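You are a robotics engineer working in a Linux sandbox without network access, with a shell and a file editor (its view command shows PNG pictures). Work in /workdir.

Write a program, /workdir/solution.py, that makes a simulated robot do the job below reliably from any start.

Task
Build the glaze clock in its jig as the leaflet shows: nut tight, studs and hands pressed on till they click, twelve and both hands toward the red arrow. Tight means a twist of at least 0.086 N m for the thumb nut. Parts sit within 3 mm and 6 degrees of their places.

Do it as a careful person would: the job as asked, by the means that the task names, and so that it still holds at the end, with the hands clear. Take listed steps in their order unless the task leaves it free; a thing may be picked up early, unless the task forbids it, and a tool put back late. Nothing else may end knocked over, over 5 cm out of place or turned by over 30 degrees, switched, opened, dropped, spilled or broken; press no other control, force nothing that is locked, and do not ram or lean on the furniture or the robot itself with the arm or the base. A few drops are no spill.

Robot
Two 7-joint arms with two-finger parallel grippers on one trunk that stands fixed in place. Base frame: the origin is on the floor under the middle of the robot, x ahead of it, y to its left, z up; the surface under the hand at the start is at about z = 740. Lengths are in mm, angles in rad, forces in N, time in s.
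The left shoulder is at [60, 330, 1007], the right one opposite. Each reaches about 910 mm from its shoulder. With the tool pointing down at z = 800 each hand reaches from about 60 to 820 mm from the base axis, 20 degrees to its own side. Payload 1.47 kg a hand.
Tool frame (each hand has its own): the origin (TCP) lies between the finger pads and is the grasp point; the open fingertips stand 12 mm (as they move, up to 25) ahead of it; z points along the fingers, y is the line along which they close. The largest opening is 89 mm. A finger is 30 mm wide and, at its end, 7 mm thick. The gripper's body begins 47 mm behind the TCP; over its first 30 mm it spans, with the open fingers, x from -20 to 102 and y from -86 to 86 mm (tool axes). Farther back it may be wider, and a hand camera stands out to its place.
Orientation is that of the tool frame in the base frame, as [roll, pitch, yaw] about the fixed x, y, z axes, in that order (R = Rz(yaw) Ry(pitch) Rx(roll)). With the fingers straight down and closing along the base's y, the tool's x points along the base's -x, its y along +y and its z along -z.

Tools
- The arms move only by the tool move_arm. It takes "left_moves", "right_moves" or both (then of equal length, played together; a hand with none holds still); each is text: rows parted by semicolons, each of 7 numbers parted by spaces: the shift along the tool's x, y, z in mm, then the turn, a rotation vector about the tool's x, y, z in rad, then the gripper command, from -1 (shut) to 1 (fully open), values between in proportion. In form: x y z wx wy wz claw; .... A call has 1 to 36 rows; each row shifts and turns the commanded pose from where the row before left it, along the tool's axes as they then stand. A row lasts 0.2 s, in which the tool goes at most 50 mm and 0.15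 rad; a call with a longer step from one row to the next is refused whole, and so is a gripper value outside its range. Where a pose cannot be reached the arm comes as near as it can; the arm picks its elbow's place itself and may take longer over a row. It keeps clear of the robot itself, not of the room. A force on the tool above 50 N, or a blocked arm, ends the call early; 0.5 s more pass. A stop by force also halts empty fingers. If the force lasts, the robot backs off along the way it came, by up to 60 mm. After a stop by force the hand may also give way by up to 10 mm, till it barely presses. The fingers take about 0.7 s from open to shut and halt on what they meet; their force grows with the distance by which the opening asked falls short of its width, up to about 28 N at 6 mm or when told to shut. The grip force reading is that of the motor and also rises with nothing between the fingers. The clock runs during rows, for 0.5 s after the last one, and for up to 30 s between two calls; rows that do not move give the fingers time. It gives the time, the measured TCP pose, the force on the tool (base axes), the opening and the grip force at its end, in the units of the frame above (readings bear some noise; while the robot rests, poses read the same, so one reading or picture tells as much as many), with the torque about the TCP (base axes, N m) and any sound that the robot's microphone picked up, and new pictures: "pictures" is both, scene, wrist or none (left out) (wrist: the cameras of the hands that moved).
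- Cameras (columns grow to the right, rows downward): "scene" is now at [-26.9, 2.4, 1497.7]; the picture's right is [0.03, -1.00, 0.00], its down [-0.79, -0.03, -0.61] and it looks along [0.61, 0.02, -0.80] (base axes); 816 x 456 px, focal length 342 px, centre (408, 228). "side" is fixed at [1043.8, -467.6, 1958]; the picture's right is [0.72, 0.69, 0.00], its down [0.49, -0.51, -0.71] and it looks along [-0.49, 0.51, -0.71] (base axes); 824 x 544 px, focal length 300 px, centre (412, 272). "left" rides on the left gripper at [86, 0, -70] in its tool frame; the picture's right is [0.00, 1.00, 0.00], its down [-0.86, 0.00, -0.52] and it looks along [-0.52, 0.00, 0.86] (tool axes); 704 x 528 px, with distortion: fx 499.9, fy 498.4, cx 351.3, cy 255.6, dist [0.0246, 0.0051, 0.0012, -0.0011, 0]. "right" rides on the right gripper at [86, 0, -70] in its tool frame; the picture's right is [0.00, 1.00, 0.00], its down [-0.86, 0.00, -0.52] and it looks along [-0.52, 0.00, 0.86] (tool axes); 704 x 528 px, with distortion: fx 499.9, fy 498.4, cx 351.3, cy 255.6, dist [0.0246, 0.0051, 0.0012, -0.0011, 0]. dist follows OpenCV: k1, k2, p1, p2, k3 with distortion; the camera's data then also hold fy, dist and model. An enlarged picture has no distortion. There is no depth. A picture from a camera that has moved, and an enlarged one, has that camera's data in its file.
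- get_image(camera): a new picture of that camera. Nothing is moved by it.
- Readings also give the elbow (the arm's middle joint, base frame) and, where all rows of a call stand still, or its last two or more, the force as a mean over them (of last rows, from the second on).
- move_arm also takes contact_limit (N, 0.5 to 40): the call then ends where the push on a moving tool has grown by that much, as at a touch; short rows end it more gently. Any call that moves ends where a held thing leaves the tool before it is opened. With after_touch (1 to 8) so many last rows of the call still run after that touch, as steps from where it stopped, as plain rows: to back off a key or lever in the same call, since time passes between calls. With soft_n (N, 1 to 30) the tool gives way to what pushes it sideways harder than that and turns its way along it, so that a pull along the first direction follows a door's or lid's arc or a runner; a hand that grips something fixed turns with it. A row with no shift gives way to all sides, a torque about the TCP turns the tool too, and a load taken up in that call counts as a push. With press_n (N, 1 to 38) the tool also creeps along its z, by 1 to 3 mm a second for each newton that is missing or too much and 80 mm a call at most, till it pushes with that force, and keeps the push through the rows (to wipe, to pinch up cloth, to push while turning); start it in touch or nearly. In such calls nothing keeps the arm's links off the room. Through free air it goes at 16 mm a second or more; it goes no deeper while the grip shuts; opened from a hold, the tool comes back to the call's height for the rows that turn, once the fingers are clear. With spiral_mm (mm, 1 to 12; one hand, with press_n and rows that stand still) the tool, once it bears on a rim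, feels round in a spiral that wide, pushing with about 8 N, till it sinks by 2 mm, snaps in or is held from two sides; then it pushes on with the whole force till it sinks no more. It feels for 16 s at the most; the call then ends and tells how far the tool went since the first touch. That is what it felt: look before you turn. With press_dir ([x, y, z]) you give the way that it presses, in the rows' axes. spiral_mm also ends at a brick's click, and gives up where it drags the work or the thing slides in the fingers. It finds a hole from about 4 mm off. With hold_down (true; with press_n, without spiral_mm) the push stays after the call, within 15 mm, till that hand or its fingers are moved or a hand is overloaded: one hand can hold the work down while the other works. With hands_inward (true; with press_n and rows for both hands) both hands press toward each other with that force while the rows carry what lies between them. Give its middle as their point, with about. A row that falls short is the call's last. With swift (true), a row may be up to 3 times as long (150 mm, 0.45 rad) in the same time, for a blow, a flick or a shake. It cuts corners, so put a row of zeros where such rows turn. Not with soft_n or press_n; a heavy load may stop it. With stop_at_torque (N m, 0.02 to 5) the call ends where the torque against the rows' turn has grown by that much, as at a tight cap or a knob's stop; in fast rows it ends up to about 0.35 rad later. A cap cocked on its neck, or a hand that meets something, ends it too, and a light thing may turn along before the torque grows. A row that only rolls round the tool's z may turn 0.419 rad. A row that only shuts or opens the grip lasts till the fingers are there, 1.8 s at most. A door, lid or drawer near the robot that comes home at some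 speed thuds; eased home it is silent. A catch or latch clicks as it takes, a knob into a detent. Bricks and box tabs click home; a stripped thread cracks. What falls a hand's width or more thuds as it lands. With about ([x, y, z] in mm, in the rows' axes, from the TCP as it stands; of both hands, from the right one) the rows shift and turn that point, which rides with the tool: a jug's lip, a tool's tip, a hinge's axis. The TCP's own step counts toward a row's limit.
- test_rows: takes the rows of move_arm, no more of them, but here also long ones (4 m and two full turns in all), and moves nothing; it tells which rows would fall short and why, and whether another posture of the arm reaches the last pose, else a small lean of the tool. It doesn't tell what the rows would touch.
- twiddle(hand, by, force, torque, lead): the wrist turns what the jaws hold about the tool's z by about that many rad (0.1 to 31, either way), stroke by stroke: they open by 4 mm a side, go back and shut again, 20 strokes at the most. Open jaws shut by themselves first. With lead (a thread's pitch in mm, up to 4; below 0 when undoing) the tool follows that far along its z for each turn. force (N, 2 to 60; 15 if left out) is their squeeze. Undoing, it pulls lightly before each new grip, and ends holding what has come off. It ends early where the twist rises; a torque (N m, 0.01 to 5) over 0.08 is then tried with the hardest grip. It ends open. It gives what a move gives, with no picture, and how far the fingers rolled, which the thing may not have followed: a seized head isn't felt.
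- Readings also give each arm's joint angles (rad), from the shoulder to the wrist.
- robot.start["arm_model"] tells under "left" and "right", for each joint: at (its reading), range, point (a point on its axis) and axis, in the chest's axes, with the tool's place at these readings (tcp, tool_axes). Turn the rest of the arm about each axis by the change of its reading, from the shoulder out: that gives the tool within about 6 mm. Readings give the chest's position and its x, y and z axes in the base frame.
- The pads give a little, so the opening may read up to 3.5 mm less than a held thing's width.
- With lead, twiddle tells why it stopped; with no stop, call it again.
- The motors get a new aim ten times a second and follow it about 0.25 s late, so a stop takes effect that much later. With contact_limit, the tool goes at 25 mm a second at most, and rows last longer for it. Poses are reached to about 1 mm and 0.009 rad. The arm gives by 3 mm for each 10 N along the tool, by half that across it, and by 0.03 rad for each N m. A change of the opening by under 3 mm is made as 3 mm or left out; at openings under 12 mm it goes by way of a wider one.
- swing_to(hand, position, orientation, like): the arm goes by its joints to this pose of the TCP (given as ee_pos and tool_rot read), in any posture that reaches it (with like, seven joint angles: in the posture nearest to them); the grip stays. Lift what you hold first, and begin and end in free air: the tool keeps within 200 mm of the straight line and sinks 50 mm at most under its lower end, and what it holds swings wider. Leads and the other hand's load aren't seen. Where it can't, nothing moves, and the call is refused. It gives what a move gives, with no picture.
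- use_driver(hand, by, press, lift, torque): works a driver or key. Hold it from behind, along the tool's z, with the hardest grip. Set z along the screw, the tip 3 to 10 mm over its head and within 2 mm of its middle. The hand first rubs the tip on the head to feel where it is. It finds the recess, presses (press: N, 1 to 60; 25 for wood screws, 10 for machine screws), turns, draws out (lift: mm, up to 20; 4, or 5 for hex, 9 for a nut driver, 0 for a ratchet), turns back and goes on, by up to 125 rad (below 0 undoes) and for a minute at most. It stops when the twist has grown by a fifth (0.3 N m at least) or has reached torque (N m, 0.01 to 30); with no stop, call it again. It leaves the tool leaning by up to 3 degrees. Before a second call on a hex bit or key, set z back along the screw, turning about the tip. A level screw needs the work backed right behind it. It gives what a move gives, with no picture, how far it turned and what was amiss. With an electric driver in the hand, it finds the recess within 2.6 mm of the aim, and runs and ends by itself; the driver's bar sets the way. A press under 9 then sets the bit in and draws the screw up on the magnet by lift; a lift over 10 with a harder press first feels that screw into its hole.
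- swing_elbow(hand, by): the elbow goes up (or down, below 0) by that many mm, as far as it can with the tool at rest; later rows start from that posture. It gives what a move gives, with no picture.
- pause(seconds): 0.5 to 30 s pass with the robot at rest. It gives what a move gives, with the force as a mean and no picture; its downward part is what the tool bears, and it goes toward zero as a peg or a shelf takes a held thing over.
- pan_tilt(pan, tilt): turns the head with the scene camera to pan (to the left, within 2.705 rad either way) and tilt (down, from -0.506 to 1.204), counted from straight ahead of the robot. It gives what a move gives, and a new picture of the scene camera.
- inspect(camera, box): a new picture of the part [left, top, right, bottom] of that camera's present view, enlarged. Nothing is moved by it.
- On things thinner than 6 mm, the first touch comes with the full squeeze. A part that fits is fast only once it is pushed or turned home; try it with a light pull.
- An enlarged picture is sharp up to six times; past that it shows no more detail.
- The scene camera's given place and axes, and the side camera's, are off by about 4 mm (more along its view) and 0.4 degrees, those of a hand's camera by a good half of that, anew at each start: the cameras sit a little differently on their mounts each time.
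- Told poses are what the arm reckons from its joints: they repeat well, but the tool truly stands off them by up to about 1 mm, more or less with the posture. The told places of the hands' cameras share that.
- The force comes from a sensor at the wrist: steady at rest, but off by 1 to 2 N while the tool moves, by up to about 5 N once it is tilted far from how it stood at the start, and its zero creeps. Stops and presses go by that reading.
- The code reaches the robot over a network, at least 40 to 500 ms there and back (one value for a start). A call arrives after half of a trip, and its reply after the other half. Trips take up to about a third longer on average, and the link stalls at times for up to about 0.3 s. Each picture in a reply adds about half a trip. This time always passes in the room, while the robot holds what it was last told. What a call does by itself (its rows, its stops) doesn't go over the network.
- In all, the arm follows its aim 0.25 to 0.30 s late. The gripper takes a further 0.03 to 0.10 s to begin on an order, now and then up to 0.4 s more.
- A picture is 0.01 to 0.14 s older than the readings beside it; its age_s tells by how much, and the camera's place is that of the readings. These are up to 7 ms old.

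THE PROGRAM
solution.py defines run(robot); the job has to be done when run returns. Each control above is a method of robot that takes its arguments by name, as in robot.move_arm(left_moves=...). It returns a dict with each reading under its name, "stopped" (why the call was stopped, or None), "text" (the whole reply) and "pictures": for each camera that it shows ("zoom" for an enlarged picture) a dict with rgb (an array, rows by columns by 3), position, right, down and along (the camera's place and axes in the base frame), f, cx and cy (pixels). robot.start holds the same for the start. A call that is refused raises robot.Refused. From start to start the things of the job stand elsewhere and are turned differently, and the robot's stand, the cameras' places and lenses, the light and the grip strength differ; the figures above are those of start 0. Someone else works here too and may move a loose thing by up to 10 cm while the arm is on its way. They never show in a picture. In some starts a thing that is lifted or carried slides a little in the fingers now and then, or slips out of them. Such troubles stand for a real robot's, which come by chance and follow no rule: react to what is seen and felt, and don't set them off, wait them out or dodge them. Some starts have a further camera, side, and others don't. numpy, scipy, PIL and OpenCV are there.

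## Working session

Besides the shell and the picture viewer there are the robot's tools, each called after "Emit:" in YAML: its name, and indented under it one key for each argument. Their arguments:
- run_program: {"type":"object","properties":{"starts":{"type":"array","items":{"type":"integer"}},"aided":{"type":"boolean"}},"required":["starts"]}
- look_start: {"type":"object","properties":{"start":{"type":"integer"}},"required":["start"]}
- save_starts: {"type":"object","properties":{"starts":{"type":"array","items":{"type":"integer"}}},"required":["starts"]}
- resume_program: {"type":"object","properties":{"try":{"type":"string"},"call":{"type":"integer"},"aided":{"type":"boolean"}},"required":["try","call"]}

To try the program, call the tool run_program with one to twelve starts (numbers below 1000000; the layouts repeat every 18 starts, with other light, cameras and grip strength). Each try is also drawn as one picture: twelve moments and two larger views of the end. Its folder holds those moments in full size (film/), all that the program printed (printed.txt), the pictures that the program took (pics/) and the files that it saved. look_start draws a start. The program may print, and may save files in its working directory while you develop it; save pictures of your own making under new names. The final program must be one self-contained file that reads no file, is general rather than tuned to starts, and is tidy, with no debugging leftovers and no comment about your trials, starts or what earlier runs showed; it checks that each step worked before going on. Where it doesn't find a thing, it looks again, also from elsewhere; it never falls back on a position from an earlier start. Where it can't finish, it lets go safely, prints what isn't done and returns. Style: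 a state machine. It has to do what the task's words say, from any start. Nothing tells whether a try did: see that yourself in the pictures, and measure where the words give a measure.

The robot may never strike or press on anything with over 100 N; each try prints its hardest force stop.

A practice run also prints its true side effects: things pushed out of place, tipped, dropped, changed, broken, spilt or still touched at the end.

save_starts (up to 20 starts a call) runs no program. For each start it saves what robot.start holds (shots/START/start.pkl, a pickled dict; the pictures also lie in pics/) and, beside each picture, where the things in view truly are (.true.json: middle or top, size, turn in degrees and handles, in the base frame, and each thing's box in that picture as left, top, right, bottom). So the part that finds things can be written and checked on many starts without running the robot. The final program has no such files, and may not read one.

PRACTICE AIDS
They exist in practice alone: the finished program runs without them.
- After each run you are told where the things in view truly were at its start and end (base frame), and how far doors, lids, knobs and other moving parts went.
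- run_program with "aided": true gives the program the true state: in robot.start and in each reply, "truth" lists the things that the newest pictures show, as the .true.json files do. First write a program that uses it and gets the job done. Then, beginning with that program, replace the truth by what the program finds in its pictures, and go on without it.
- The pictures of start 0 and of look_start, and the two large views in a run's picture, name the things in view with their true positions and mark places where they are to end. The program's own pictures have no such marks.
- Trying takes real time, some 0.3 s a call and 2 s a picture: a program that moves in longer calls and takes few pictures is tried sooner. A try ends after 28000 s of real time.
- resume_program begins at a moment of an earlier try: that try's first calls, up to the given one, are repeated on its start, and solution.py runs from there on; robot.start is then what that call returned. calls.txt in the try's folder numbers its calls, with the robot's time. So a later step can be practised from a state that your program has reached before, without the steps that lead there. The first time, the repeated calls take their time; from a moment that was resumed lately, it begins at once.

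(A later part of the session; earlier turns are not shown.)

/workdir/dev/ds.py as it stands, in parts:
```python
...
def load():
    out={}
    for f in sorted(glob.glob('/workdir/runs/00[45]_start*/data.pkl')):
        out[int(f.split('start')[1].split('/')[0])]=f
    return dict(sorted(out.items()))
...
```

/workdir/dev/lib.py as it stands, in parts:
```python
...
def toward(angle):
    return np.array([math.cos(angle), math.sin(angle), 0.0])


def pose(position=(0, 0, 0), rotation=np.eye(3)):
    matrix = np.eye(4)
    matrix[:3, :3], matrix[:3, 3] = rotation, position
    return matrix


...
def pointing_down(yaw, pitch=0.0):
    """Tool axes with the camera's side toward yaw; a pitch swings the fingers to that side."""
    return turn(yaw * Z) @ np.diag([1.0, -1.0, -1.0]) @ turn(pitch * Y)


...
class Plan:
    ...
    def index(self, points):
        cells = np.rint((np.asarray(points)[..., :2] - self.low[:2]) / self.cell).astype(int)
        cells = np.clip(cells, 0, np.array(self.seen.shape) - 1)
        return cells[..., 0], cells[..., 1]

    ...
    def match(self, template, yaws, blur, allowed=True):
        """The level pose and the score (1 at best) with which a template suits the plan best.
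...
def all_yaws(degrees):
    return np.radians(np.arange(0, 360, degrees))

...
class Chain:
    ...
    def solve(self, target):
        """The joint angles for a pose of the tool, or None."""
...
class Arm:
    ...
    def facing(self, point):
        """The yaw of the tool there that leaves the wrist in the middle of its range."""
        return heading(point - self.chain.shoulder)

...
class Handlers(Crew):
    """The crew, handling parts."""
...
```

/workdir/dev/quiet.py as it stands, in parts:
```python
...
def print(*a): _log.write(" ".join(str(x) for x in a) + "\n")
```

View /tmp/m.png

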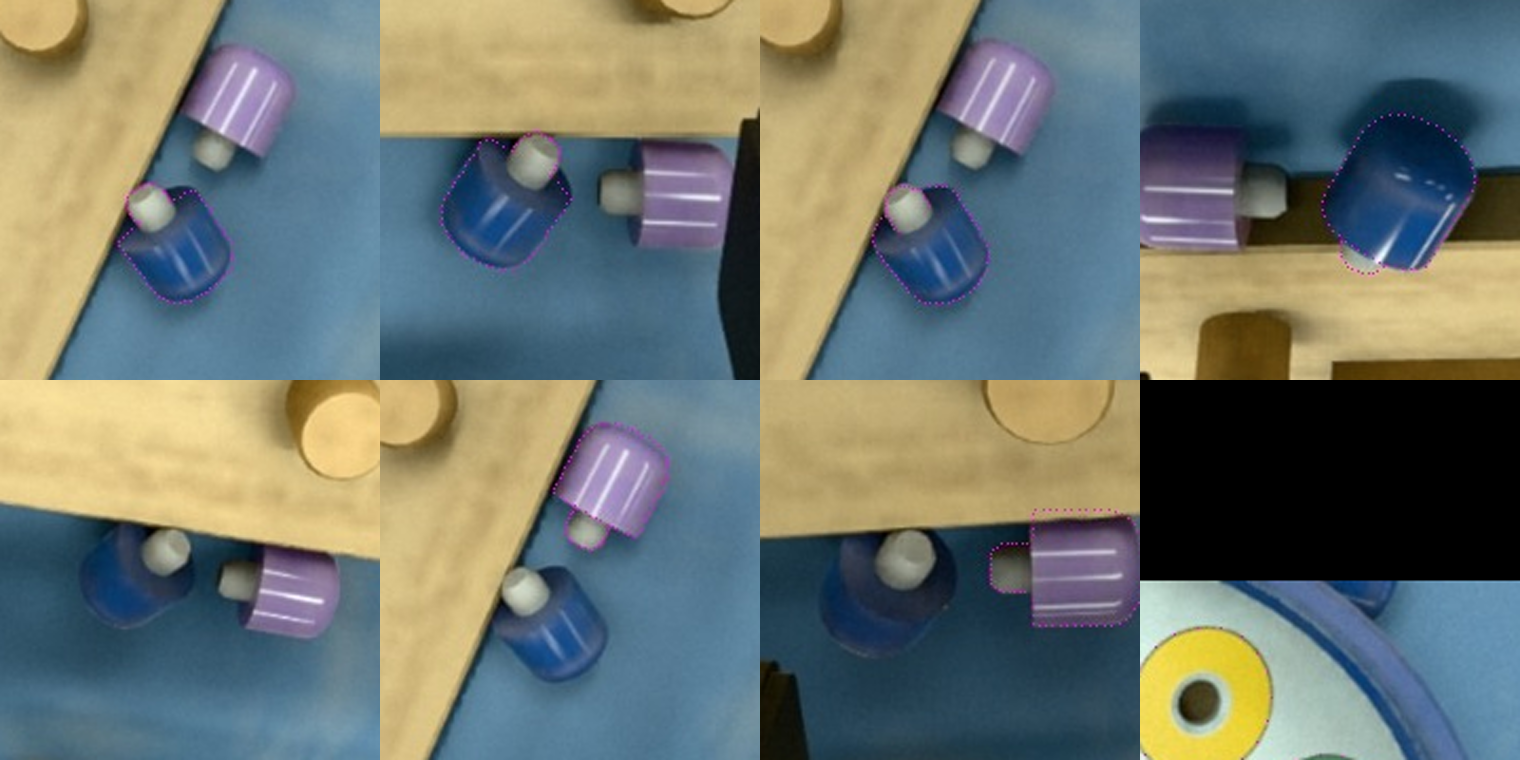

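```bash
cd /workdir && cat > /tmp/t.py <<'EOF'
import sys; sys.path.insert(0,'dev')
from nv import *
st=pickle.load(open('shots/6/start.pkl','rb'))
class R: start=st
crew=Handlers(R()); L,Rr=crew.arms
print(L.chain.limits.round(2).tolist(), L.chain.shoulder)
for r in (160,180,200,215,230,245,260):
    out=[]
    for z in (770,795,855,960):
        p=L.chain.shoulder*(1,1,0)+r*toward(-0.2)+z*Z
        row=''
        for roll in all_yaws(45):
            a=L.chain.solve(pose(p,pointing_down(L.facing(p)+roll)))
            row+='.' if a is None else 'o'
        a=L.chain.solve(pose(p,pointing_down(L.facing(p))))
        out.append(row+(' q2 %.2f q4 %.2f q6 %.2f'%(a[1],a[3],a[5]) if a is not None else ''))
    print(r,out)
EOF
python /tmp/t.py; grep -n "grip for\|^n0.*located" runs/019_start64/log.txt | sed -n '14,26p' | cut -c1-150; grep -n "^!!" runs/019_start70/log.txt | cut -c1-120 | tail -12
```

```text
[[-3.05, 3.05], [-2.02, 2.06], [-3.05, 3.05], [-0.05, 3.16], [-3.05, 3.05], [-1.66, 3.11], [-3.05, 3.05]] [  60.032  329.776 1007.1  ]
160 ['........', '........', '........', 'oooo.ooo q2 -1.26 q4 2.88 q6 1.52']
180 ['........', '........', '........', 'oooo.ooo q2 -1.15 q4 2.85 q6 1.44']
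200 ['........', '........', '........', 'oooo.ooo q2 -1.05 q4 2.82 q6 1.37']
215 ['........', '........', '........', 'oooo.ooo q2 -0.97 q4 2.79 q6 1.32']
230 ['........', '........', 'oooo.ooo q2 -0.75 q4 3.00 q6 0.89', 'oooo.ooo q2 -0.90 q4 2.76 q6 1.28']
245 ['........', 'oooo.ooo q2 -0.43 q4 3.03 q6 0.54', 'oooo.ooo q2 -0.66 q4 2.96 q6 0.85', 'oooo.ooo q2 -0.83 q4 2.73 q6 1.24']
260 ['oooo.ooo q2 -0.24 q4 2.99 q6 0.39', 'oooo.ooo q2 -0.36 q4 2.98 q6 0.52', 'oooo.ooo q2 -0.59 q4 2.91 q6 0.82', 'oooo.ooo q2 -0.76 q4 2.69 q6 1.21']
199:n020_located_washer at [ 419.5 -118.7  758. ]
202:      grip for washer cost 0.0 -> 0.0 room 5.0 right slide 0.0 width 24.0 gap 10.0 lean 0.00 roll 0.00
230:n024_located_nut at [ 422.1 -165.   758. ]
232:      grip for nut cost 0.0 -> 0.0 room 7.1 right slide 0.0 width 19.2 gap 10.0 lean 0.00 roll 0.00
281:n028_located_red_stud at [403.9 216.7 755.1]
283:      grip for red stud cost 1.0 -> 1.0 room 6.9 left slide 0.0 width 16.3 gap 9 lean 0.00 roll -1.23
306:n030_located_red_stud at [390.3 238.5 748. ]
308:      grip for red stud cost 0.7 -> 0.7 room 6.9 left slide 0.0 width 15.9 gap 9 lean 0.00 roll -0.56
331:n032_located_red_stud at [400.7 234.7 747.7]
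333:      grip for red stud cost 1.5 -> 1.5 room 6.9 left slide 0.0 width 15.9 gap 9 lean 0.00 roll -0.55
356:n034_located_red_stud at [398.3 236.5 747.7]
358:      grip for red stud cost 1.6 -> 1.6 room 7.0 left slide 0.0 width 17.9 gap 9 lean 0.00 roll -0.29
379:n036_located_red_stud at [399.  233.1 748. ]
225:!! the blue stud does not show from near
245:!! the fingers met something beside the purple stud
265:!! the fingers met something beside the purple stud
285:!! the fingers met something beside the purple stud
816:!! the blue stud is no longer where it was
832:!! the blue stud is no longer where it was
856:!! the right arm fell short of its goal
879:!! the fingers met something beside the blue stud
954:!! the blue stud is no longer where it was
1077:!! the face does not show where it should
1084:!! the face does not show where it should
1093:!! swing_to was refused: it found no way there; nothing moved
```

```bash
cd /workdir && cat > /tmp/t.py <<'EOF'
import sys,glob,json,cv2,numpy as np
fs=sorted(glob.glob('shots/*/pics/*side.png'))[:4]
for f in fs:
    j=json.load(open(f.replace('.png','.json'))); t=json.load(open(f.replace('side.png','scene.true.json')))
    jig=[x for x in t['things'] if 'jig' in x['name']]
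    print(f, {k:np.round(j[k],2).tolist() for k in ('position','f','cx','cy') if k in j}, jig[0]['centre'] if jig else [x['name'] for x in t['things']][-6:])
a=cv2.imread(fs[0])[170:370,470:670]; b=cv2.imread(fs[2])[90:290,520:720]
cv2.imwrite('/tmp/m.png',np.hstack([cv2.resize(i,None,fx=3.5,fy=3.5,interpolation=cv2.INTER_CUBIC) for i in (a,b)]))
EOF
python /tmp/t.py
```

```text
shots/0/pics/000_side.png {'position': [1043.8, -467.6, 1958.0], 'f': 300.1, 'cx': 412.0, 'cy': 272.0} ['hour stud', 'hour stud', 'hour stud', 'hour stud', 'hour stud', 'hour stud']
shots/1/pics/000_side.png {'position': [-77.7, -1502.0, 1717.0], 'f': 594.0, 'cx': 412.0, 'cy': 272.0} ['hour stud', 'hour stud', 'hour stud', 'hour stud', 'hour stud', 'hour stud']
shots/10/pics/000_side.png {'position': [865.4, -1060.7, 1526.4], 'f': 580.6, 'cx': 412.0, 'cy': 272.0} ['hour stud', 'hour stud', 'hour stud', 'hour stud', 'hour stud', 'hour stud']
shots/11/pics/000_side.png {'position': [-102.4, -1540.3, 1686.2], 'f': 614.0, 'cx': 412.0, 'cy': 272.0} ['hour stud', 'hour stud', 'hour stud', 'hour stud', 'hour stud', 'hour stud']
```

View /tmp/m.png

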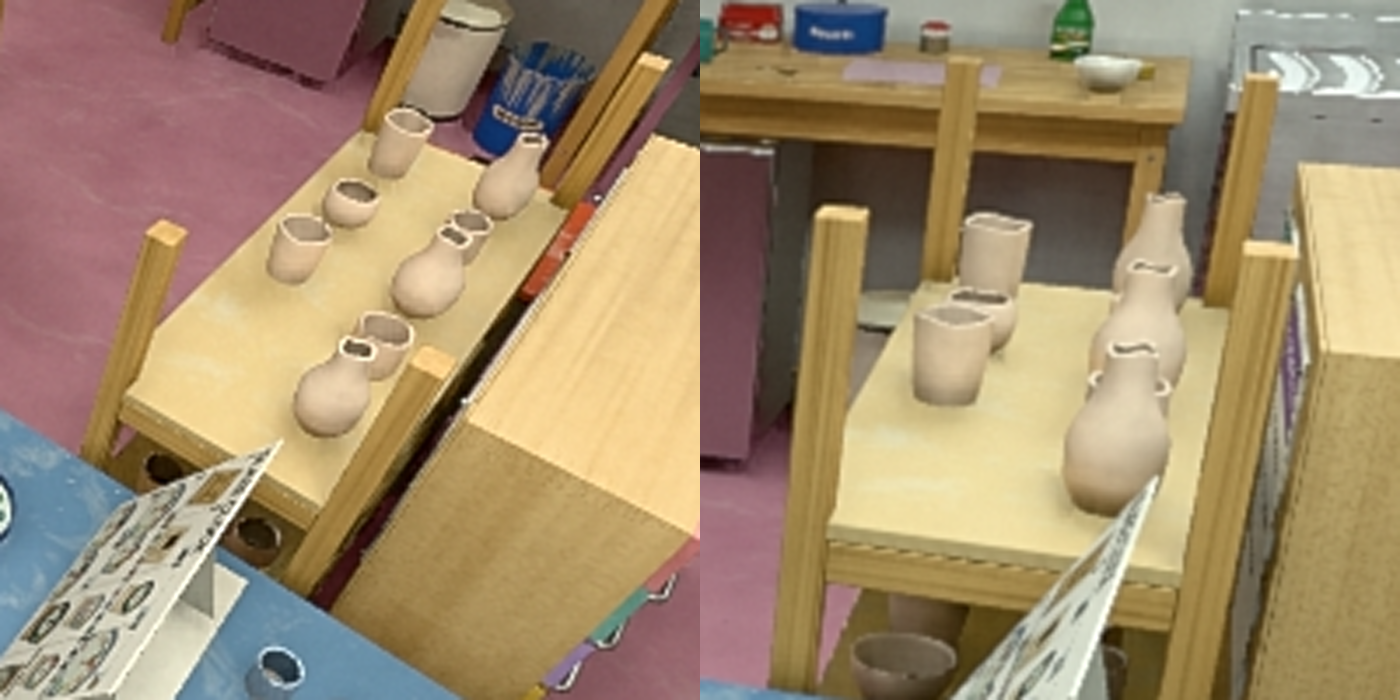

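```bash
cd /workdir && cat > /tmp/t.py <<'EOF'
import json,numpy as np
A=np.zeros((3,3));b=np.zeros(3)
for s,px,jig in ((0,(516.6,236.3),(615,0,0)),(10,(560.6,150.6),(565,50,0))):
    j=json.load(open(f'shots/{s}/pics/000_side.json'))
    d=np.array(j['along'])+np.array(j['right'])*(px[0]-j['cx'])/j['f']+np.array(j['down'])*(px[1]-j['cy'])/j['f']; d/=np.linalg.norm(d)
    M=np.eye(3)-np.outer(d,d); A+=M; b+=M@(np.array(j['position'])-jig)
print(np.linalg.solve(A,b))
EOF
python /tmp/t.py; cat src/40_parts.py | sed -n 1,140p
```

```text
[  58.09673868  571.44474081 1159.41162159]
# --------------------------------------------------------------------------
# The things of the job: their shapes, and how to find them in pictures
# --------------------------------------------------------------------------

TABLE_Z = 740.0
HERE = np.eye(4)


@dataclass
class Sighting:
    """Where a picture shows a part, and how surely, from 0 to 1."""
    frame: np.ndarray = None
    merit: float = 0.0


def surest(sightings):
    return max(sightings, key=lambda sighting: sighting.merit)


@dataclass(eq=False)
class Board:
    """A wooden board on the table, with its frame in the middle of its top."""
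    name: str
    half_x: float
    half_y: float
    thickness: float
    marks: tuple = ()         # more of its template
    standing: tuple = ()      # (x, y, half width, height) of what stands on it

    def template(self):
        return [("wood", grid(self.half_x - 5, self.half_y - 5, 36), 1.0),
                ("table", border(self.half_x + 13, self.half_y + 7, 25), 0.7), *self.marks]

    def outline(self, eye):
        top = Solid(HERE, self.half_x - 0.3, self.half_y - 0.3, 4, -1, -0.5)
        return hull_outline(eye, top.hull(), 8)

    def solids(self, frame):
        return [Solid(frame, self.half_x, self.half_y, 4, -self.thickness, 0)] + [
            Solid(frame @ pose((x, y, 0)), half, half, 6, 0, height)
            for x, y, half, height in self.standing]

    def find(self, plan, yaws, allowed=True):
        frame, score = plan.match(self.template(), yaws, 4, allowed)
        frame = pose(plan.views[0].slide(place(frame), TABLE_Z + self.thickness), frame[:3, :3])
        fit = fit_outline(plan.views, frame, self.outline, [8, 8, 0, 0, 0, .12], [10, 6, 3, 2], 1.0)
        return fit.frame if score > 0.6 else None


POCKET_DEPTH = 15.0
POST_X, POST_YS, POST_HEIGHT = -20, (69, 23, -23, -69), 8.0
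JIG = Board("jig", 110, 75, 12, (("red", [(93, -5), (93, 5), (97, 0)], 0.4),),
            ((0, 0, 38, POCKET_DEPTH), *[(x, y, 7, 16) for x in (-50, 50) for y in (-50, 50)]))
RACK = Board("rack", 41, 111, 12)
TRAY = Board("tray", 40, 94, 10, (("dark", [(-5, -23), (5, -23), (-5, -69), (10, -69)], 0.2),),
             tuple((POST_X, y, 6, POST_HEIGHT + 4) for y in POST_YS))
BOARDS = (JIG, RACK, TRAY)


CASE_HALF, CASE_HEIGHT = 28.0, 16.0
BUSH_RADIUS, BUSH_TOP = 4.0, 33.0
PIPE_RADIUS, PIPE_TOP = 2.65, 42.0
PIN_RADIUS, PIN_TOP = 1.5, 50.0


class Movement:
    """Its frame lies under its shaft, with x toward the hanger."""
    name = "movement"
    caught = 4.0          # it stops lower than this over its seat once it has found its way in
    askew = 0.5           # how far it may tip in the fingers and still be set there
    play = (2, 2, 1.5, .03, .03, .08)         # how it may shift and turn in the fingers
    proof = (0.6, 0.04)   # the share and the gain in closeness with which a fit shows a slip
    template = [("case", grid(23, 23, 12), 1.0), ("case", border(36, 36, 12), -0.8)]
    case = Solid(HERE, CASE_HALF, CASE_HALF, 6, 0.5, CASE_HEIGHT - 0.5).hull()
    hanger = np.array(list(product((CASE_HALF, 45), (-10.2, 10.2), (3.6, 5.4))))
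    stages = ((BUSH_RADIUS, CASE_HEIGHT, BUSH_TOP - 1), (PIPE_RADIUS, BUSH_TOP + 1, PIPE_TOP - 1),
              (PIN_RADIUS, PIPE_TOP + 1, PIN_TOP - 1))
    lettering = np.array([(x, y, CASE_HEIGHT) for x in (-19.5, -18, -16.5) for y in range(-18, 19)])

    def body(self, eye):
        """The case, and the straight sides of the bush, the pipe and the pin."""
        shaft = joined([hull_outline(eye, turned_points([(radius, low), (radius, high)]), 1.2)
                        for radius, low, high in self.stages])
        return joined([hull_outline(eye, self.case, 3), chosen(shaft, np.abs(shaft[1][:, 2]) > 0.9)])

    def outline(self, eye):
        """The body, and as much of the hanger as the case does not hide."""
        hanger = joined([hull_outline(eye, self.hanger, 2), circle((38, 0, 4.5), 4, 10)])
        at_top = hanger[0] + (eye - hanger[0]) * (CASE_HEIGHT - 4.5) / max(eye[2] - 4.5, CASE_HEIGHT)
        return joined([self.body(eye),
                       chosen(hanger, np.minimum(hanger[0][:, 0], at_top[:, 0]) > CASE_HALF + 2)])

    def solids(self, frame):
        return [Solid(frame, CASE_HALF, CASE_HALF, 6, 0, CASE_HEIGHT),
                Solid(frame @ pose(37 * X), 9, 10, 0, 0, CASE_HEIGHT),
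                cylinder(frame, BUSH_RADIUS, 0, PIN_TOP)]

    def spot(self, views, low, high, floor, allowed):
        plan = Plan(views, low, high, floor + CASE_HEIGHT - 3, 2.0)
        top, score = plan.match(self.template, all_yaws(6)[:15], 2.0, allowed(plan))
        return pose(at_height(place(top), floor), top[:3, :3]) if score > 0.5 else None

    def fit_resting(self, view, frame):
        """It lies level or, failing that, high up or askew on other things."""
        level = fit_outline([view], frame, self.body, [4, 4, .5, 0, 0, .1], [5, 3, 2, 1, 0.5])
        if level.share > 0.65:
            return level
        spread, top = [4, 4, 8, .12, .12, .1], apply(frame, CASE_HEIGHT * Z)
        fits = []
        for up, lean in product((0, 13, 26, 39), (np.zeros(3), *ring(0.2, 6), *ring(0.42, 10))):
            rotation = turn(lean) @ frame[:3, :3]
            guess = pose(view.slide(top, top[2] + up) - CASE_HEIGHT * rotation[:, 2], rotation)
            fits.append(fit_outline([view], guess, self.body, spread, [6, 4, 2.5, 1.5], 0.8))
        askew = best_fit(fit_outline([view], fit.frame, self.body, spread, [2, 1, 0.5])
                         for fit in sorted(fits, key=lambda fit: -fit.share)[:5])
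        return askew if askew.share > level.share + 0.12 else level

    def measure(self, view, frame):
        """The lettering on the case lies opposite the hanger."""
        def brightness(frame):
            shade = view.colours(apply(frame, self.lettering)).min(1).reshape(3, -1).max(0)
            return np.sort(shade)[:-10].mean()

        fit = self.fit_resting(view, frame)
        turns = [fit.frame @ flat_pose((0, 0, 0), yaw) for yaw in all_yaws(90)]
        return Sighting(max(turns, key=brightness), fit.share)


DIAL_THICKNESS = 6.4
RIM_INSIDE, RIM_OUTSIDE, RIM_TOP = 78.0, 86.0, 13.6
HOLE_CIRCLE, RING_RADIUS = 61.0, 12.5
HOLES = np.array([HOLE_CIRCLE * toward(-hour * math.tau / 12) for hour in range(12)])


class Face:
    """Its frame lies in the middle of its dial, with x toward the twelve."""
    name = "face"
    caught, askew, proof = 5.0, 0.6, (0.6, 0.04)
    play = (2, 2, 6, .08, .08, .03)
    template = [(colour, ring(9, 4, hole), 1.0) for colour, hole in zip(HOURS, HOLES)]
```

```bash
cd /workdir && sed -n 146,226p runs/019_start70/log.txt | grep -i "blue\|!!" | cut -c1-130; echo; sed -n 226,290p runs/019_start70/log.txt | grep "grip for\|!!\|contact" | cut -c1-170; echo; grep -n "grip for \(blue\|purple\)\|!!" runs/012_start52/log.txt | head -8 | cut -c1-150; sed -n '/^class Stud/,$p' src/40_parts.py | head -120
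```

```text
== SEARCH blue stud
      saw blue stud [590.5 -80.7 748. ] axis [-0.49 -0.87 -0.03] merit 0.78 score 1.34
n013_search_blue_stud at [590.5 -80.7 748. ]
      saw blue stud [589.1 -82.7 748. ] axis [-0.56 -0.83 -0.03] merit 0.70 score 1.09
n014_search_blue_stud at [589.1 -82.7 748. ]
      saw blue stud [591.  -81.8 748. ] axis [-0.77 -0.64 -0.03] merit 0.81 score 1.36
n015_search_blue_stud at [591.  -81.8 748. ]
      saw blue stud [589.1 -80.  748. ] axis [-0.3  -0.95 -0.03] merit 0.76 score 1.25
n016_search_blue_stud at [589.1 -80.  748. ]
n017_search_blue_stud
      saw blue stud [413.6 188.8 754.4] axis [-0.38 -0.92 -0.03] merit 0.62 score 0.96
n018_search_blue_stud at [413.6 188.8 754.4]
      saw blue stud [436.6 299.4 754.4] axis [-0.36  0.93 -0.03] merit 0.60 score 0.68
n019_search_blue_stud
n020_search_blue_stud
n021_search_blue_stud
      saw blue stud [429.2 299.1 754.4] axis [-0.89  0.45 -0.03] merit 0.41 score 0.31
n022_search_blue_stud
      saw blue stud [410.6 190.5 754.4] axis [-0.9  -0.43 -0.03] merit 0.57 score 0.57
n023_search_blue_stud
== LOCATE blue stud
      saw blue stud [377.5 217.2 748. ] axis [-0.07  1.   -0.03] merit 0.36 score 0.37
      saw blue stud [507.1 174.6 754.4] axis [ 0.42 -0.91 -0.03] merit 0.62 score 0.78
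n024_not_seen_blue_stud
!! the blue stud does not show from near
== RECOVER blue stud

      grip for purple stud cost 1.9 -> 8.0 room 1.3 right slide 0.0 width 20.7 gap 9 lean 0.00 roll 1.09
   233.6 r move7 {'contact_limit': 5.0} p[614.1, -93.3, 782.6] w29.7 F[0.3, 0.6, 1.1] q[0.1, -0.1, 0.8] e9 stopped in row 5 (right hand): the force on the tool changed by
!! the fingers met something beside the purple stud
      grip for purple stud cost 2.4 -> 9.0 room 1.2 right slide 0.0 width 20.7 gap 9 lean 0.00 roll -2.05
   259.3 r move7 {'contact_limit': 5.0} p[614.5, -93.2, 782.9] w29.7 F[0.9, 0.3, 1.7] q[-0.5, 0.4, 0.9] e65 stopped in row 5 (right hand): the force on the tool changed b
!! the fingers met something beside the purple stud
      grip for purple stud cost 3.2 -> 8.2 room 1.7 right slide 0.0 width 20.7 gap 9 lean 0.35 roll 1.10
   283.5 r move7 {'contact_limit': 5.0} p[614.2, -86.3, 784.0] w29.7 F[0.1, 0.1, 0.5] q[-0.0, -0.3, 1.2] e5 stopped in row 5 (right hand): the force on the tool changed b
!! the fingers met something beside the purple stud

103:      grip for blue stud cost 3.3 -> 21.1 room -1.3 right slide 0.0 width 17.9 gap 5 lean 0.00 roll 0.89
104:      grip for purple stud cost 4.6 -> 26.6 room -2.0 right slide 0.0 width 20.7 gap 5 lean 0.35 roll 1.08
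126:      grip for purple stud cost 4.6 -> 25.5 room -1.8 right slide 0.0 width 20.7 gap 9 lean 0.75 roll 1.06
135:!! the fingers met something beside the purple stud
147:      grip for purple stud cost 1.9 -> 27.6 room -2.5 right slide 0.0 width 20.7 gap 9 lean 0.00 roll 1.07
625:      grip for blue stud cost -6.0 -> -6.0 room 7.3 right slide 3.6 width 6.8 gap 5 lean 0.00 roll 0.42
681:      grip for purple stud cost -6.0 -> -6.0 room 7.3 right slide 3.6 width 6.8 gap 5 lean 0.00 roll 1.85
685:!! the purple stud is no longer where it was
class StudPatch:
    """The pixels round a stud, to judge how well a pose of it explains them."""

    def __init__(self, view, middle, colour):
        self.view = view
        self.step = view.scale(middle) / 2
        self.first = view.project(middle) - 36 * self.step
        span = np.arange(73) * self.step
        pixels = self.first + np.stack(np.meshgrid(span, span), -1)
        tones, shown = Tones(view.balanced(pixels)), view.shows(pixels)
        head, table = hour_layer(tones, colour), tones.bare_table()
        self.head = (head - 0.25 - 0.5 * table) * shown
        grey = tones.chance("grey", BACKGROUND + tuple(c for c in HOURS if c != "white"))
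        self.peg = self.head if colour == "white" else 2 * (grey - 0.35) * shown

    def region(self, frame, points):
        cells = (self.view.project(apply(frame, points)) - self.first) / self.step
        hull = cv2.convexHull(np.rint(16 * cells).astype(np.int32))
        return cv2.fillConvexPoly(np.zeros(self.head.shape, np.uint8), hull, 1, shift=4) > 0

    def score(self, frame):
        head, peg = self.region(frame, HEAD_POINTS), self.region(frame, PEG_POINTS)
        if apply(inverse(frame), place(self.view.camera))[2] < 0:
            head &= ~peg
        else:
            peg &= ~head
        return (self.head[head].sum() + self.peg[peg].sum()) / 700


class Stud:
    """Its frame lies in its shoulder, with z from the peg to the dome."""
    caught, askew, proof = 4.0, 0.13, (0.85, 0.19)
    play = (2, .3, 1, 0, .04, 0)

    def __init__(self, hour):
        self.colour, self.hole = HOURS[hour], HOLES[hour]
        self.name = self.colour + " stud"

    def outline(self, eye):
        head, peg = head_outline(eye), hull_outline(eye, PEG_POINTS, 0.7)
        peg = chosen(peg, (peg[0][:, 2] < -0.4) & ~behind(peg[0], eye, STUD_RADIUS + 0.4, 0, 12))
        hidden = behind(head[0], eye, PEG_RADIUS + 0.7, -PEG_LENGTH, 0.4)
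        return joined([chosen(head, ~hidden), peg])

    def solids(self, frame):
        return [cylinder(frame, STUD_RADIUS, 0, STUD_TOP - 1),
                cylinder(frame, PEG_RADIUS, -PEG_LENGTH, 0)]

    def fit_seated(self, view, seat):
        return fit_outline([view], seat, head_outline, [.3, .3, 3, 0, 0, 0], [3, 2, 1, 0.5])

    def fit(self, view, middle, floor):
        """Its pose where it rests about there, and a score for that; lying is the likeliest."""
        patch = StudPatch(view, middle, self.colour)
        results = []
        for tilt, step, tries in ((LYING, 15, 4), (0.8, 30, 1), (2.0, 20, 2), (2.6, 30, 2),
                                  (3.1, 360, 1)):
            lying = tilt == LYING
            spread = [0, 2, 2, .3, 0, 0] if lying else [2, 2, 2, .3, .2, 0]
            guesses = [resting_stud(view, middle, yaw, tilt, floor) for yaw in all_yaws(step)]
            for frame in sorted(guesses, key=patch.score, reverse=True)[:tries]:
                for reaches in ([2.5, 2, 1.5], [1.2, 0.8, 0.5]):
                    fit = fit_outline([view], frame, self.outline, spread, reaches)
                    axis = fit.frame[:3, 2]
                    frame = resting_stud(view, apply(fit.frame, STUD_MIDDLE), heading(axis),
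                                         LYING if lying else angle_between(axis, Z), floor)
                results.append((frame, patch.score(frame) + 0.6 * fit.share + 0.07 * lying))
        return max(results, key=lambda result: result[1])


STUDS = tuple(Stud(hour) for hour in range(12))


def spot_studs(plan, studs, allowed, possible):
    """Gives each of these studs the spot that suits its colour best, and no spot to two.

    allowed marks the cells that may show a stud, possible those where its middle may lie.
    """
    scores = [plan.spots(hour_layer(plan.tones, stud.colour) * plan.seen * allowed, 7, 11, 15)
              * possible for stud in studs]
    peaks = [peak for score in scores for peak in plan.peaks(score, 4, 14)]
    spots = []
    for point, _ in sorted(peaks, key=lambda peak: -peak[1]):
        if all(flat_distance(point, spot) > 11 for spot in spots):
            spots.append(point)
    near = np.ones((5, 5), np.uint8)
    merit = np.array([cv2.dilate(score, near)[plan.index(spots)] for score in scores])
    rows, columns = linear_sum_assignment(-np.log(np.maximum(merit, 0.25)))
    return [(studs[row], spots[column], merit[row, column]) for row, column in zip(rows, columns)]


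BLADE_HEIGHT = 2.5


@dataclass(eq=False)
class Fitting:
    """A part that goes onto the shaft; its frame lies under its hub, with x along a blade."""
    name: str
    paint: str
    radius: float
    height: float
    hole: float           # radius of the hole in its top
    tips: float           # height of the fingertips over its underside when it is held
    seat: float           # height of its place over the dial
    caught: float         # it stops lower than this over its place once the shaft is in its hole
    blade: tuple = ()     # (distance from the hub's middle, half width)
    askew, proof = 0.3, (0.75, 0.13)

    def outline(self, eye):
        hub = hull_outline(eye, turned_points([(self.radius, 0), (self.radius, self.height)]), 1.2)
        if self.hole:
            return joined([hub, circle(self.height * Z, self.hole, 14)])
        if not self.blade:
            return hub
        blade = hull_outline(eye, np.array([(x, side * half, BLADE_HEIGHT) for x, half in self.blade
                                            for side in (-1, 1)]), 1.5)
        return joined([chosen(hub, (hub[0][:, 0] < 0) | (np.abs(hub[0][:, 1]) > 3)),
                       chosen(blade, (blade[0][:, 0] > self.radius + 2)
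                              & ~behind(blade[0], eye, self.radius + 1, 0, self.height))])
```

```bash
cd /workdir && cat > /tmp/t.py <<'EOF'
import glob,re,json,numpy as np
H="red orange yellow green teal blue purple pink white tan brown black".split()
def truth(n):
    best=[]
    for f in glob.glob(f'shots/{n%18}/pics/*.true.json'):
        s=[t['centre'] for t in json.load(open(f))['things'] if t['name']=='hour stud']
        if len(s)>len(best): best=s
    return best
T=[];F=[];U=[]
for d in sorted(glob.glob('runs/01[0269]_*')+glob.glob('runs/011_*')):
    tr=truth(int(d.split('start')[1]))
    if len(tr)<12: continue
    seen=[]
    for l in open(d+'/log.txt'):
        m=re.match(r'\s+saw (\w+) stud \[(.*?)\] axis \[(.*?)\] merit (\S+) score (\S+)',l)
        if m: seen.append((m.group(1),np.array(m.group(2).split(),float),np.array(m.group(3).split(),float),float(m.group(4)),float(m.group(5))))
    for c,p,a,me,sc in seen:
        mid=p+4.7*a
        if np.hypot(*(mid[:2]-tr[H.index(c)][:2]))<7: T.append((me,sc,c))
        elif p[2]>750 and abs(a[2])<0.1: F.append((me,sc,c))
        else: U.append((me,sc,c,d[5:],p[:2].round()))
for name,S in (('true',T),('false floor',F),('other',U)):
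    a=np.array([s[:2] for s in S]); print(name,len(a),'merit',np.percentile(a[:,0],[0,1,5,50,95,100]).round(2),'score',np.percentile(a[:,1],[0,1,5,50,95,100]).round(2))
print(sorted([t for t in T if t[1]<1.1 or t[0]<0.55]))
print(sorted(F,key=lambda f:-f[1])[:14])
print([(u[0],u[1],u[2]) for u in U if 0.9<u[1]<1.2][:60])
EOF
python /tmp/t.py
```

```text
true 2398 merit [0.35 0.42 0.61 0.92 0.96 0.97] score [0.22 0.48 0.9  1.48 1.75 2.03]
false floor 18 merit [0.38 0.38 0.39 0.57 0.64 0.65] score [0.28 0.29 0.31 0.64 0.96 0.99]
other 728 merit [0.35 0.37 0.55 0.92 0.97 0.97] score [0.05 0.29 0.89 1.47 1.74 1.91]
[(0.35, 0.34, 'yellow'), (0.35, 0.39, 'teal'), (0.36, 0.37, 'purple'), (0.36, 0.47, 'yellow'), (0.36, 0.49, 'brown'), (0.36, 0.63, 'purple'), (0.36, 0.65, 'green'), (0.36, 0.78, 'pink'), (0.37, 0.75, 'purple'), (0.37, 0.76, 'pink'), (0.38, 0.42, 'green'), (0.38, 0.44, 'yellow'), (0.38, 0.46, 'pink'), (0.38, 0.46, 'white'), (0.39, 0.51, 'white'), (0.39, 0.57, 'white'), (0.39, 0.69, 'teal'), (0.39, 0.99, 'brown'), (0.4, 0.31, 'teal'), (0.4, 0.58, 'purple'), (0.41, 0.72, 'pink'), (0.42, 0.22, 'white'), (0.42, 0.34, 'brown'), (0.42, 0.44, 'red'), (0.42, 0.48, 'black'), (0.42, 0.75, 'orange'), (0.43, 0.64, 'pink'), (0.43, 0.68, 'yellow'), (0.44, 0.29, 'black'), (0.44, 0.42, 'brown'), (0.44, 0.43, 'teal'), (0.44, 0.5, 'purple'), (0.44, 0.67, 'white'), (0.44, 0.67, 'white'), (0.45, 0.49, 'red'), (0.45, 0.5, 'blue'), (0.45, 0.62, 'green'), (0.45, 0.68, 'white'), (0.46, 0.47, 'teal'), (0.46, 0.54, 'red'), (0.46, 0.78, 'pink'), (0.47, 0.33, 'black'), (0.48, 0.43, 'teal'), (0.48, 0.54, 'black'), (0.48, 0.56, 'yellow'), (0.48, 0.73, 'teal'), (0.49, 0.46, 'red'), (0.49, 0.64, 'blue'), (0.49, 0.71, 'black'), (0.49, 0.75, 'white'), (0.49, 0.79, 'purple'), (0.5, 0.29, 'teal'), (0.5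, 0.55, 'teal'), (0.5, 0.71, 'black'), (0.5, 0.71, 'purple'), (0.5, 0.96, 'blue'), (0.51, 0.66, 'red'), (0.51, 0.79, 'blue'), (0.52, 0.71, 'black'), (0.52, 1.19, 'green'), (0.52, 1.48, 'blue'), (0.52, 1.75, 'blue'), (0.53, 0.46, 'blue'), (0.53, 0.77, 'white'), (0.53, 1.06, 'brown'), (0.53, 1.19, 'green'), (0.53, 1.72, 'blue'), (0.54, 0.42, 'blue'), (0.54, 0.7, 'black'), (0.54, 0.78, 'black'), (0.54, 0.9, 'tan'), (0.54, 0.92, 'blue'), (0.55, 0.67, 'purple'), (0.55, 0.69, 'blue'), (0.55, 0.72, 'white'), (0.56, 0.5, 'teal'), (0.56, 0.55, 'purple'), (0.56, 0.86, 'tan'), (0.56, 0.88, 'tan'), (0.57, 0.91, 'purple'), (0.57, 0.93, 'green'), (0.58, 0.88, 'white'), (0.59, 0.82, 'white'), (0.59, 0.86, 'brown'), (0.59, 0.94, 'blue'), (0.6, 0.72, 'purple'), (0.6, 0.82, 'orange'), (0.6, 0.9, 'tan'), (0.61, 0.76, 'teal'), (0.61, 0.95, 'tan'), (0.61, 1.07, 'red'), (0.62, 0.75, 'orange'), (0.62, 0.9, 'white'), (0.62, 1.0, 'purple'), (0.62, 1.04, 'white'), (0.63, 0.77, 'white'), (0.63, 0.99, 'black'), (0.63, 1.08, 'teal'), (0.64, 0.89, 'pink'), (0.64, 0.97, 'tan'), (0.64, 0.99, 'yellow'), (0.65, 1.01, 'red'), (0.66, 0.48, 'tan'), (0.66, 0.73, 'teal'), (0.66, 0.79, 'red'), (0.66, 0.82, 'red'), (0.66, 0.92, 'black'), (0.66, 0.99, 'blue'), (0.67, 0.93, 'black'), (0.67, 0.93, 'yellow'), (0.68, 0.47, 'tan'), (0.68, 0.86, 'teal'), (0.68, 0.89, 'black'), (0.68, 0.92, 'teal'), (0.68, 0.97, 'yellow'), (0.68, 0.99, 'pink'), (0.68, 1.08, 'pink'), (0.69, 0.86, 'tan'), (0.7, 0.66, 'orange'), (0.7, 0.95, 'white'), (0.7, 0.98, 'pink'), (0.7, 1.09, 'blue'), (0.71, 0.74, 'teal'), (0.71, 0.88, 'black'), (0.71, 0.95, 'pink'), (0.71, 1.03, 'blue'), (0.71, 1.05, 'purple'), (0.72, 0.94, 'white'), (0.72, 0.98, 'blue'), (0.72, 0.99, 'orange'), (0.72, 1.06, 'pink'), (0.72, 1.06, 'purple'), (0.72, 1.06, 'white'),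 (0.72, 1.08, 'purple'), (0.73, 0.86, 'brown'), (0.73, 0.99, 'teal'), (0.73, 1.03, 'blue'), (0.74, 0.31, 'white'), (0.74, 0.9, 'tan'), (0.74, 1.09, 'blue'), (0.75, 0.57, 'white'), (0.75, 1.08, 'black'), (0.75, 1.08, 'yellow'), (0.76, 0.96, 'purple'), (0.77, 0.93, 'teal'), (0.77, 1.02, 'pink'), (0.78, 0.98, 'green'), (0.79, 0.92, 'green'), (0.79, 1.0, 'black'), (0.8, 0.48, 'tan'), (0.8, 0.9, 'green'), (0.8, 1.03, 'blue'), (0.81, 0.94, 'black'), (0.81, 1.02, 'tan'), (0.82, 0.77, 'red'), (0.82, 1.06, 'purple'), (0.82, 1.07, 'orange'), (0.83, 0.77, 'brown'), (0.83, 1.0, 'white'), (0.84, 0.61, 'tan'), (0.84, 0.9, 'brown'), (0.84, 0.94, 'white'), (0.84, 1.01, 'orange'), (0.84, 1.02, 'white'), (0.84, 1.03, 'brown'), (0.84, 1.06, 'white'), (0.85, 0.67, 'white'), (0.85, 0.75, 'orange'), (0.85, 0.77, 'white'), (0.85, 0.95, 'brown'), (0.86, 0.71, 'tan'), (0.86, 0.94, 'brown'), (0.86, 1.01, 'orange'), (0.87, 0.55, 'purple'), (0.87, 0.67, 'tan'), (0.87, 0.68, 'tan'), (0.87, 0.71, 'white'), (0.87, 0.77, 'white'), (0.87, 0.79, 'brown'), (0.87, 0.89, 'white'), (0.87, 1.05, 'orange'), (0.88, 1.01, 'teal'), (0.88, 1.08, 'white'), (0.89, 0.78, 'white'), (0.89, 0.89, 'white'), (0.89, 0.93, 'orange'), (0.89, 0.94, 'orange'), (0.89, 1.05, 'orange'), (0.89, 1.06, 'teal'), (0.89, 1.06, 'white'), (0.9, 0.75, 'orange'), (0.9, 0.8, 'white'), (0.9, 1.08, 'white'), (0.91, 0.73, 'tan'), (0.91, 0.74, 'tan'), (0.91, 1.04, 'white'), (0.93, 0.99, 'brown'), (0.93, 0.99, 'tan'), (0.93, 1.09, 'brown'), (0.94, 0.85, 'purple'), (0.94, 0.9, 'green'), (0.94, 1.03, 'white'), (0.94, 1.06, 'tan'), (0.94, 1.06, 'tan'), (0.95, 0.86, 'purple'), (0.95, 0.95, 'purple'), (0.95, 1.05, 'tan')]
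[(0.57, 0.99, 'red'), (0.62, 0.96, 'blue'), (0.59, 0.95, 'red'), (0.61, 0.9, 'blue'), (0.59, 0.85, 'blue'), (0.65, 0.81, 'blue'), (0.62, 0.78, 'blue'), (0.6, 0.68, 'blue'), (0.4, 0.67, 'blue'), (0.5, 0.61, 'blue'), (0.64, 0.6, 'white'), (0.48, 0.58, 'blue'), (0.52, 0.58, 'blue'), (0.57, 0.57, 'blue')]
[(0.76, 1.15, 'black'), (0.39, 1.02, 'blue'), (0.65, 0.91, 'blue'), (0.74, 1.05, 'teal'), (0.75, 1.14, 'white'), (0.8, 1.17, 'teal'), (0.69, 1.08, 'blue'), (0.94, 1.19, 'brown'), (0.63, 0.92, 'blue'), (0.74, 1.12, 'purple'), (0.7, 1.12, 'blue'), (0.86, 1.17, 'black'), (0.87, 1.14, 'black'), (0.77, 1.12, 'teal'), (0.64, 1.17, 'red'), (0.43, 1.03, 'blue'), (0.85, 1.19, 'black'), (0.47, 0.95, 'white'), (0.67, 1.15, 'red'), (0.72, 1.15, 'tan'), (0.69, 1.1, 'red'), (0.66, 1.16, 'red'), (0.68, 1.03, 'red'), (0.7, 1.11, 'red'), (0.7, 1.08, 'red'), (0.76, 1.18, 'red'), (0.6, 0.95, 'blue'), (0.72, 0.96, 'blue'), (0.71, 1.11, 'blue'), (0.58, 0.97, 'blue'), (0.72, 0.98, 'blue'), (0.73, 1.1, 'blue'), (0.64, 1.07, 'blue'), (0.72, 1.09, 'blue'), (0.86, 1.12, 'white'), (0.59, 1.13, 'brown'), (0.87, 1.1, 'black')]
```

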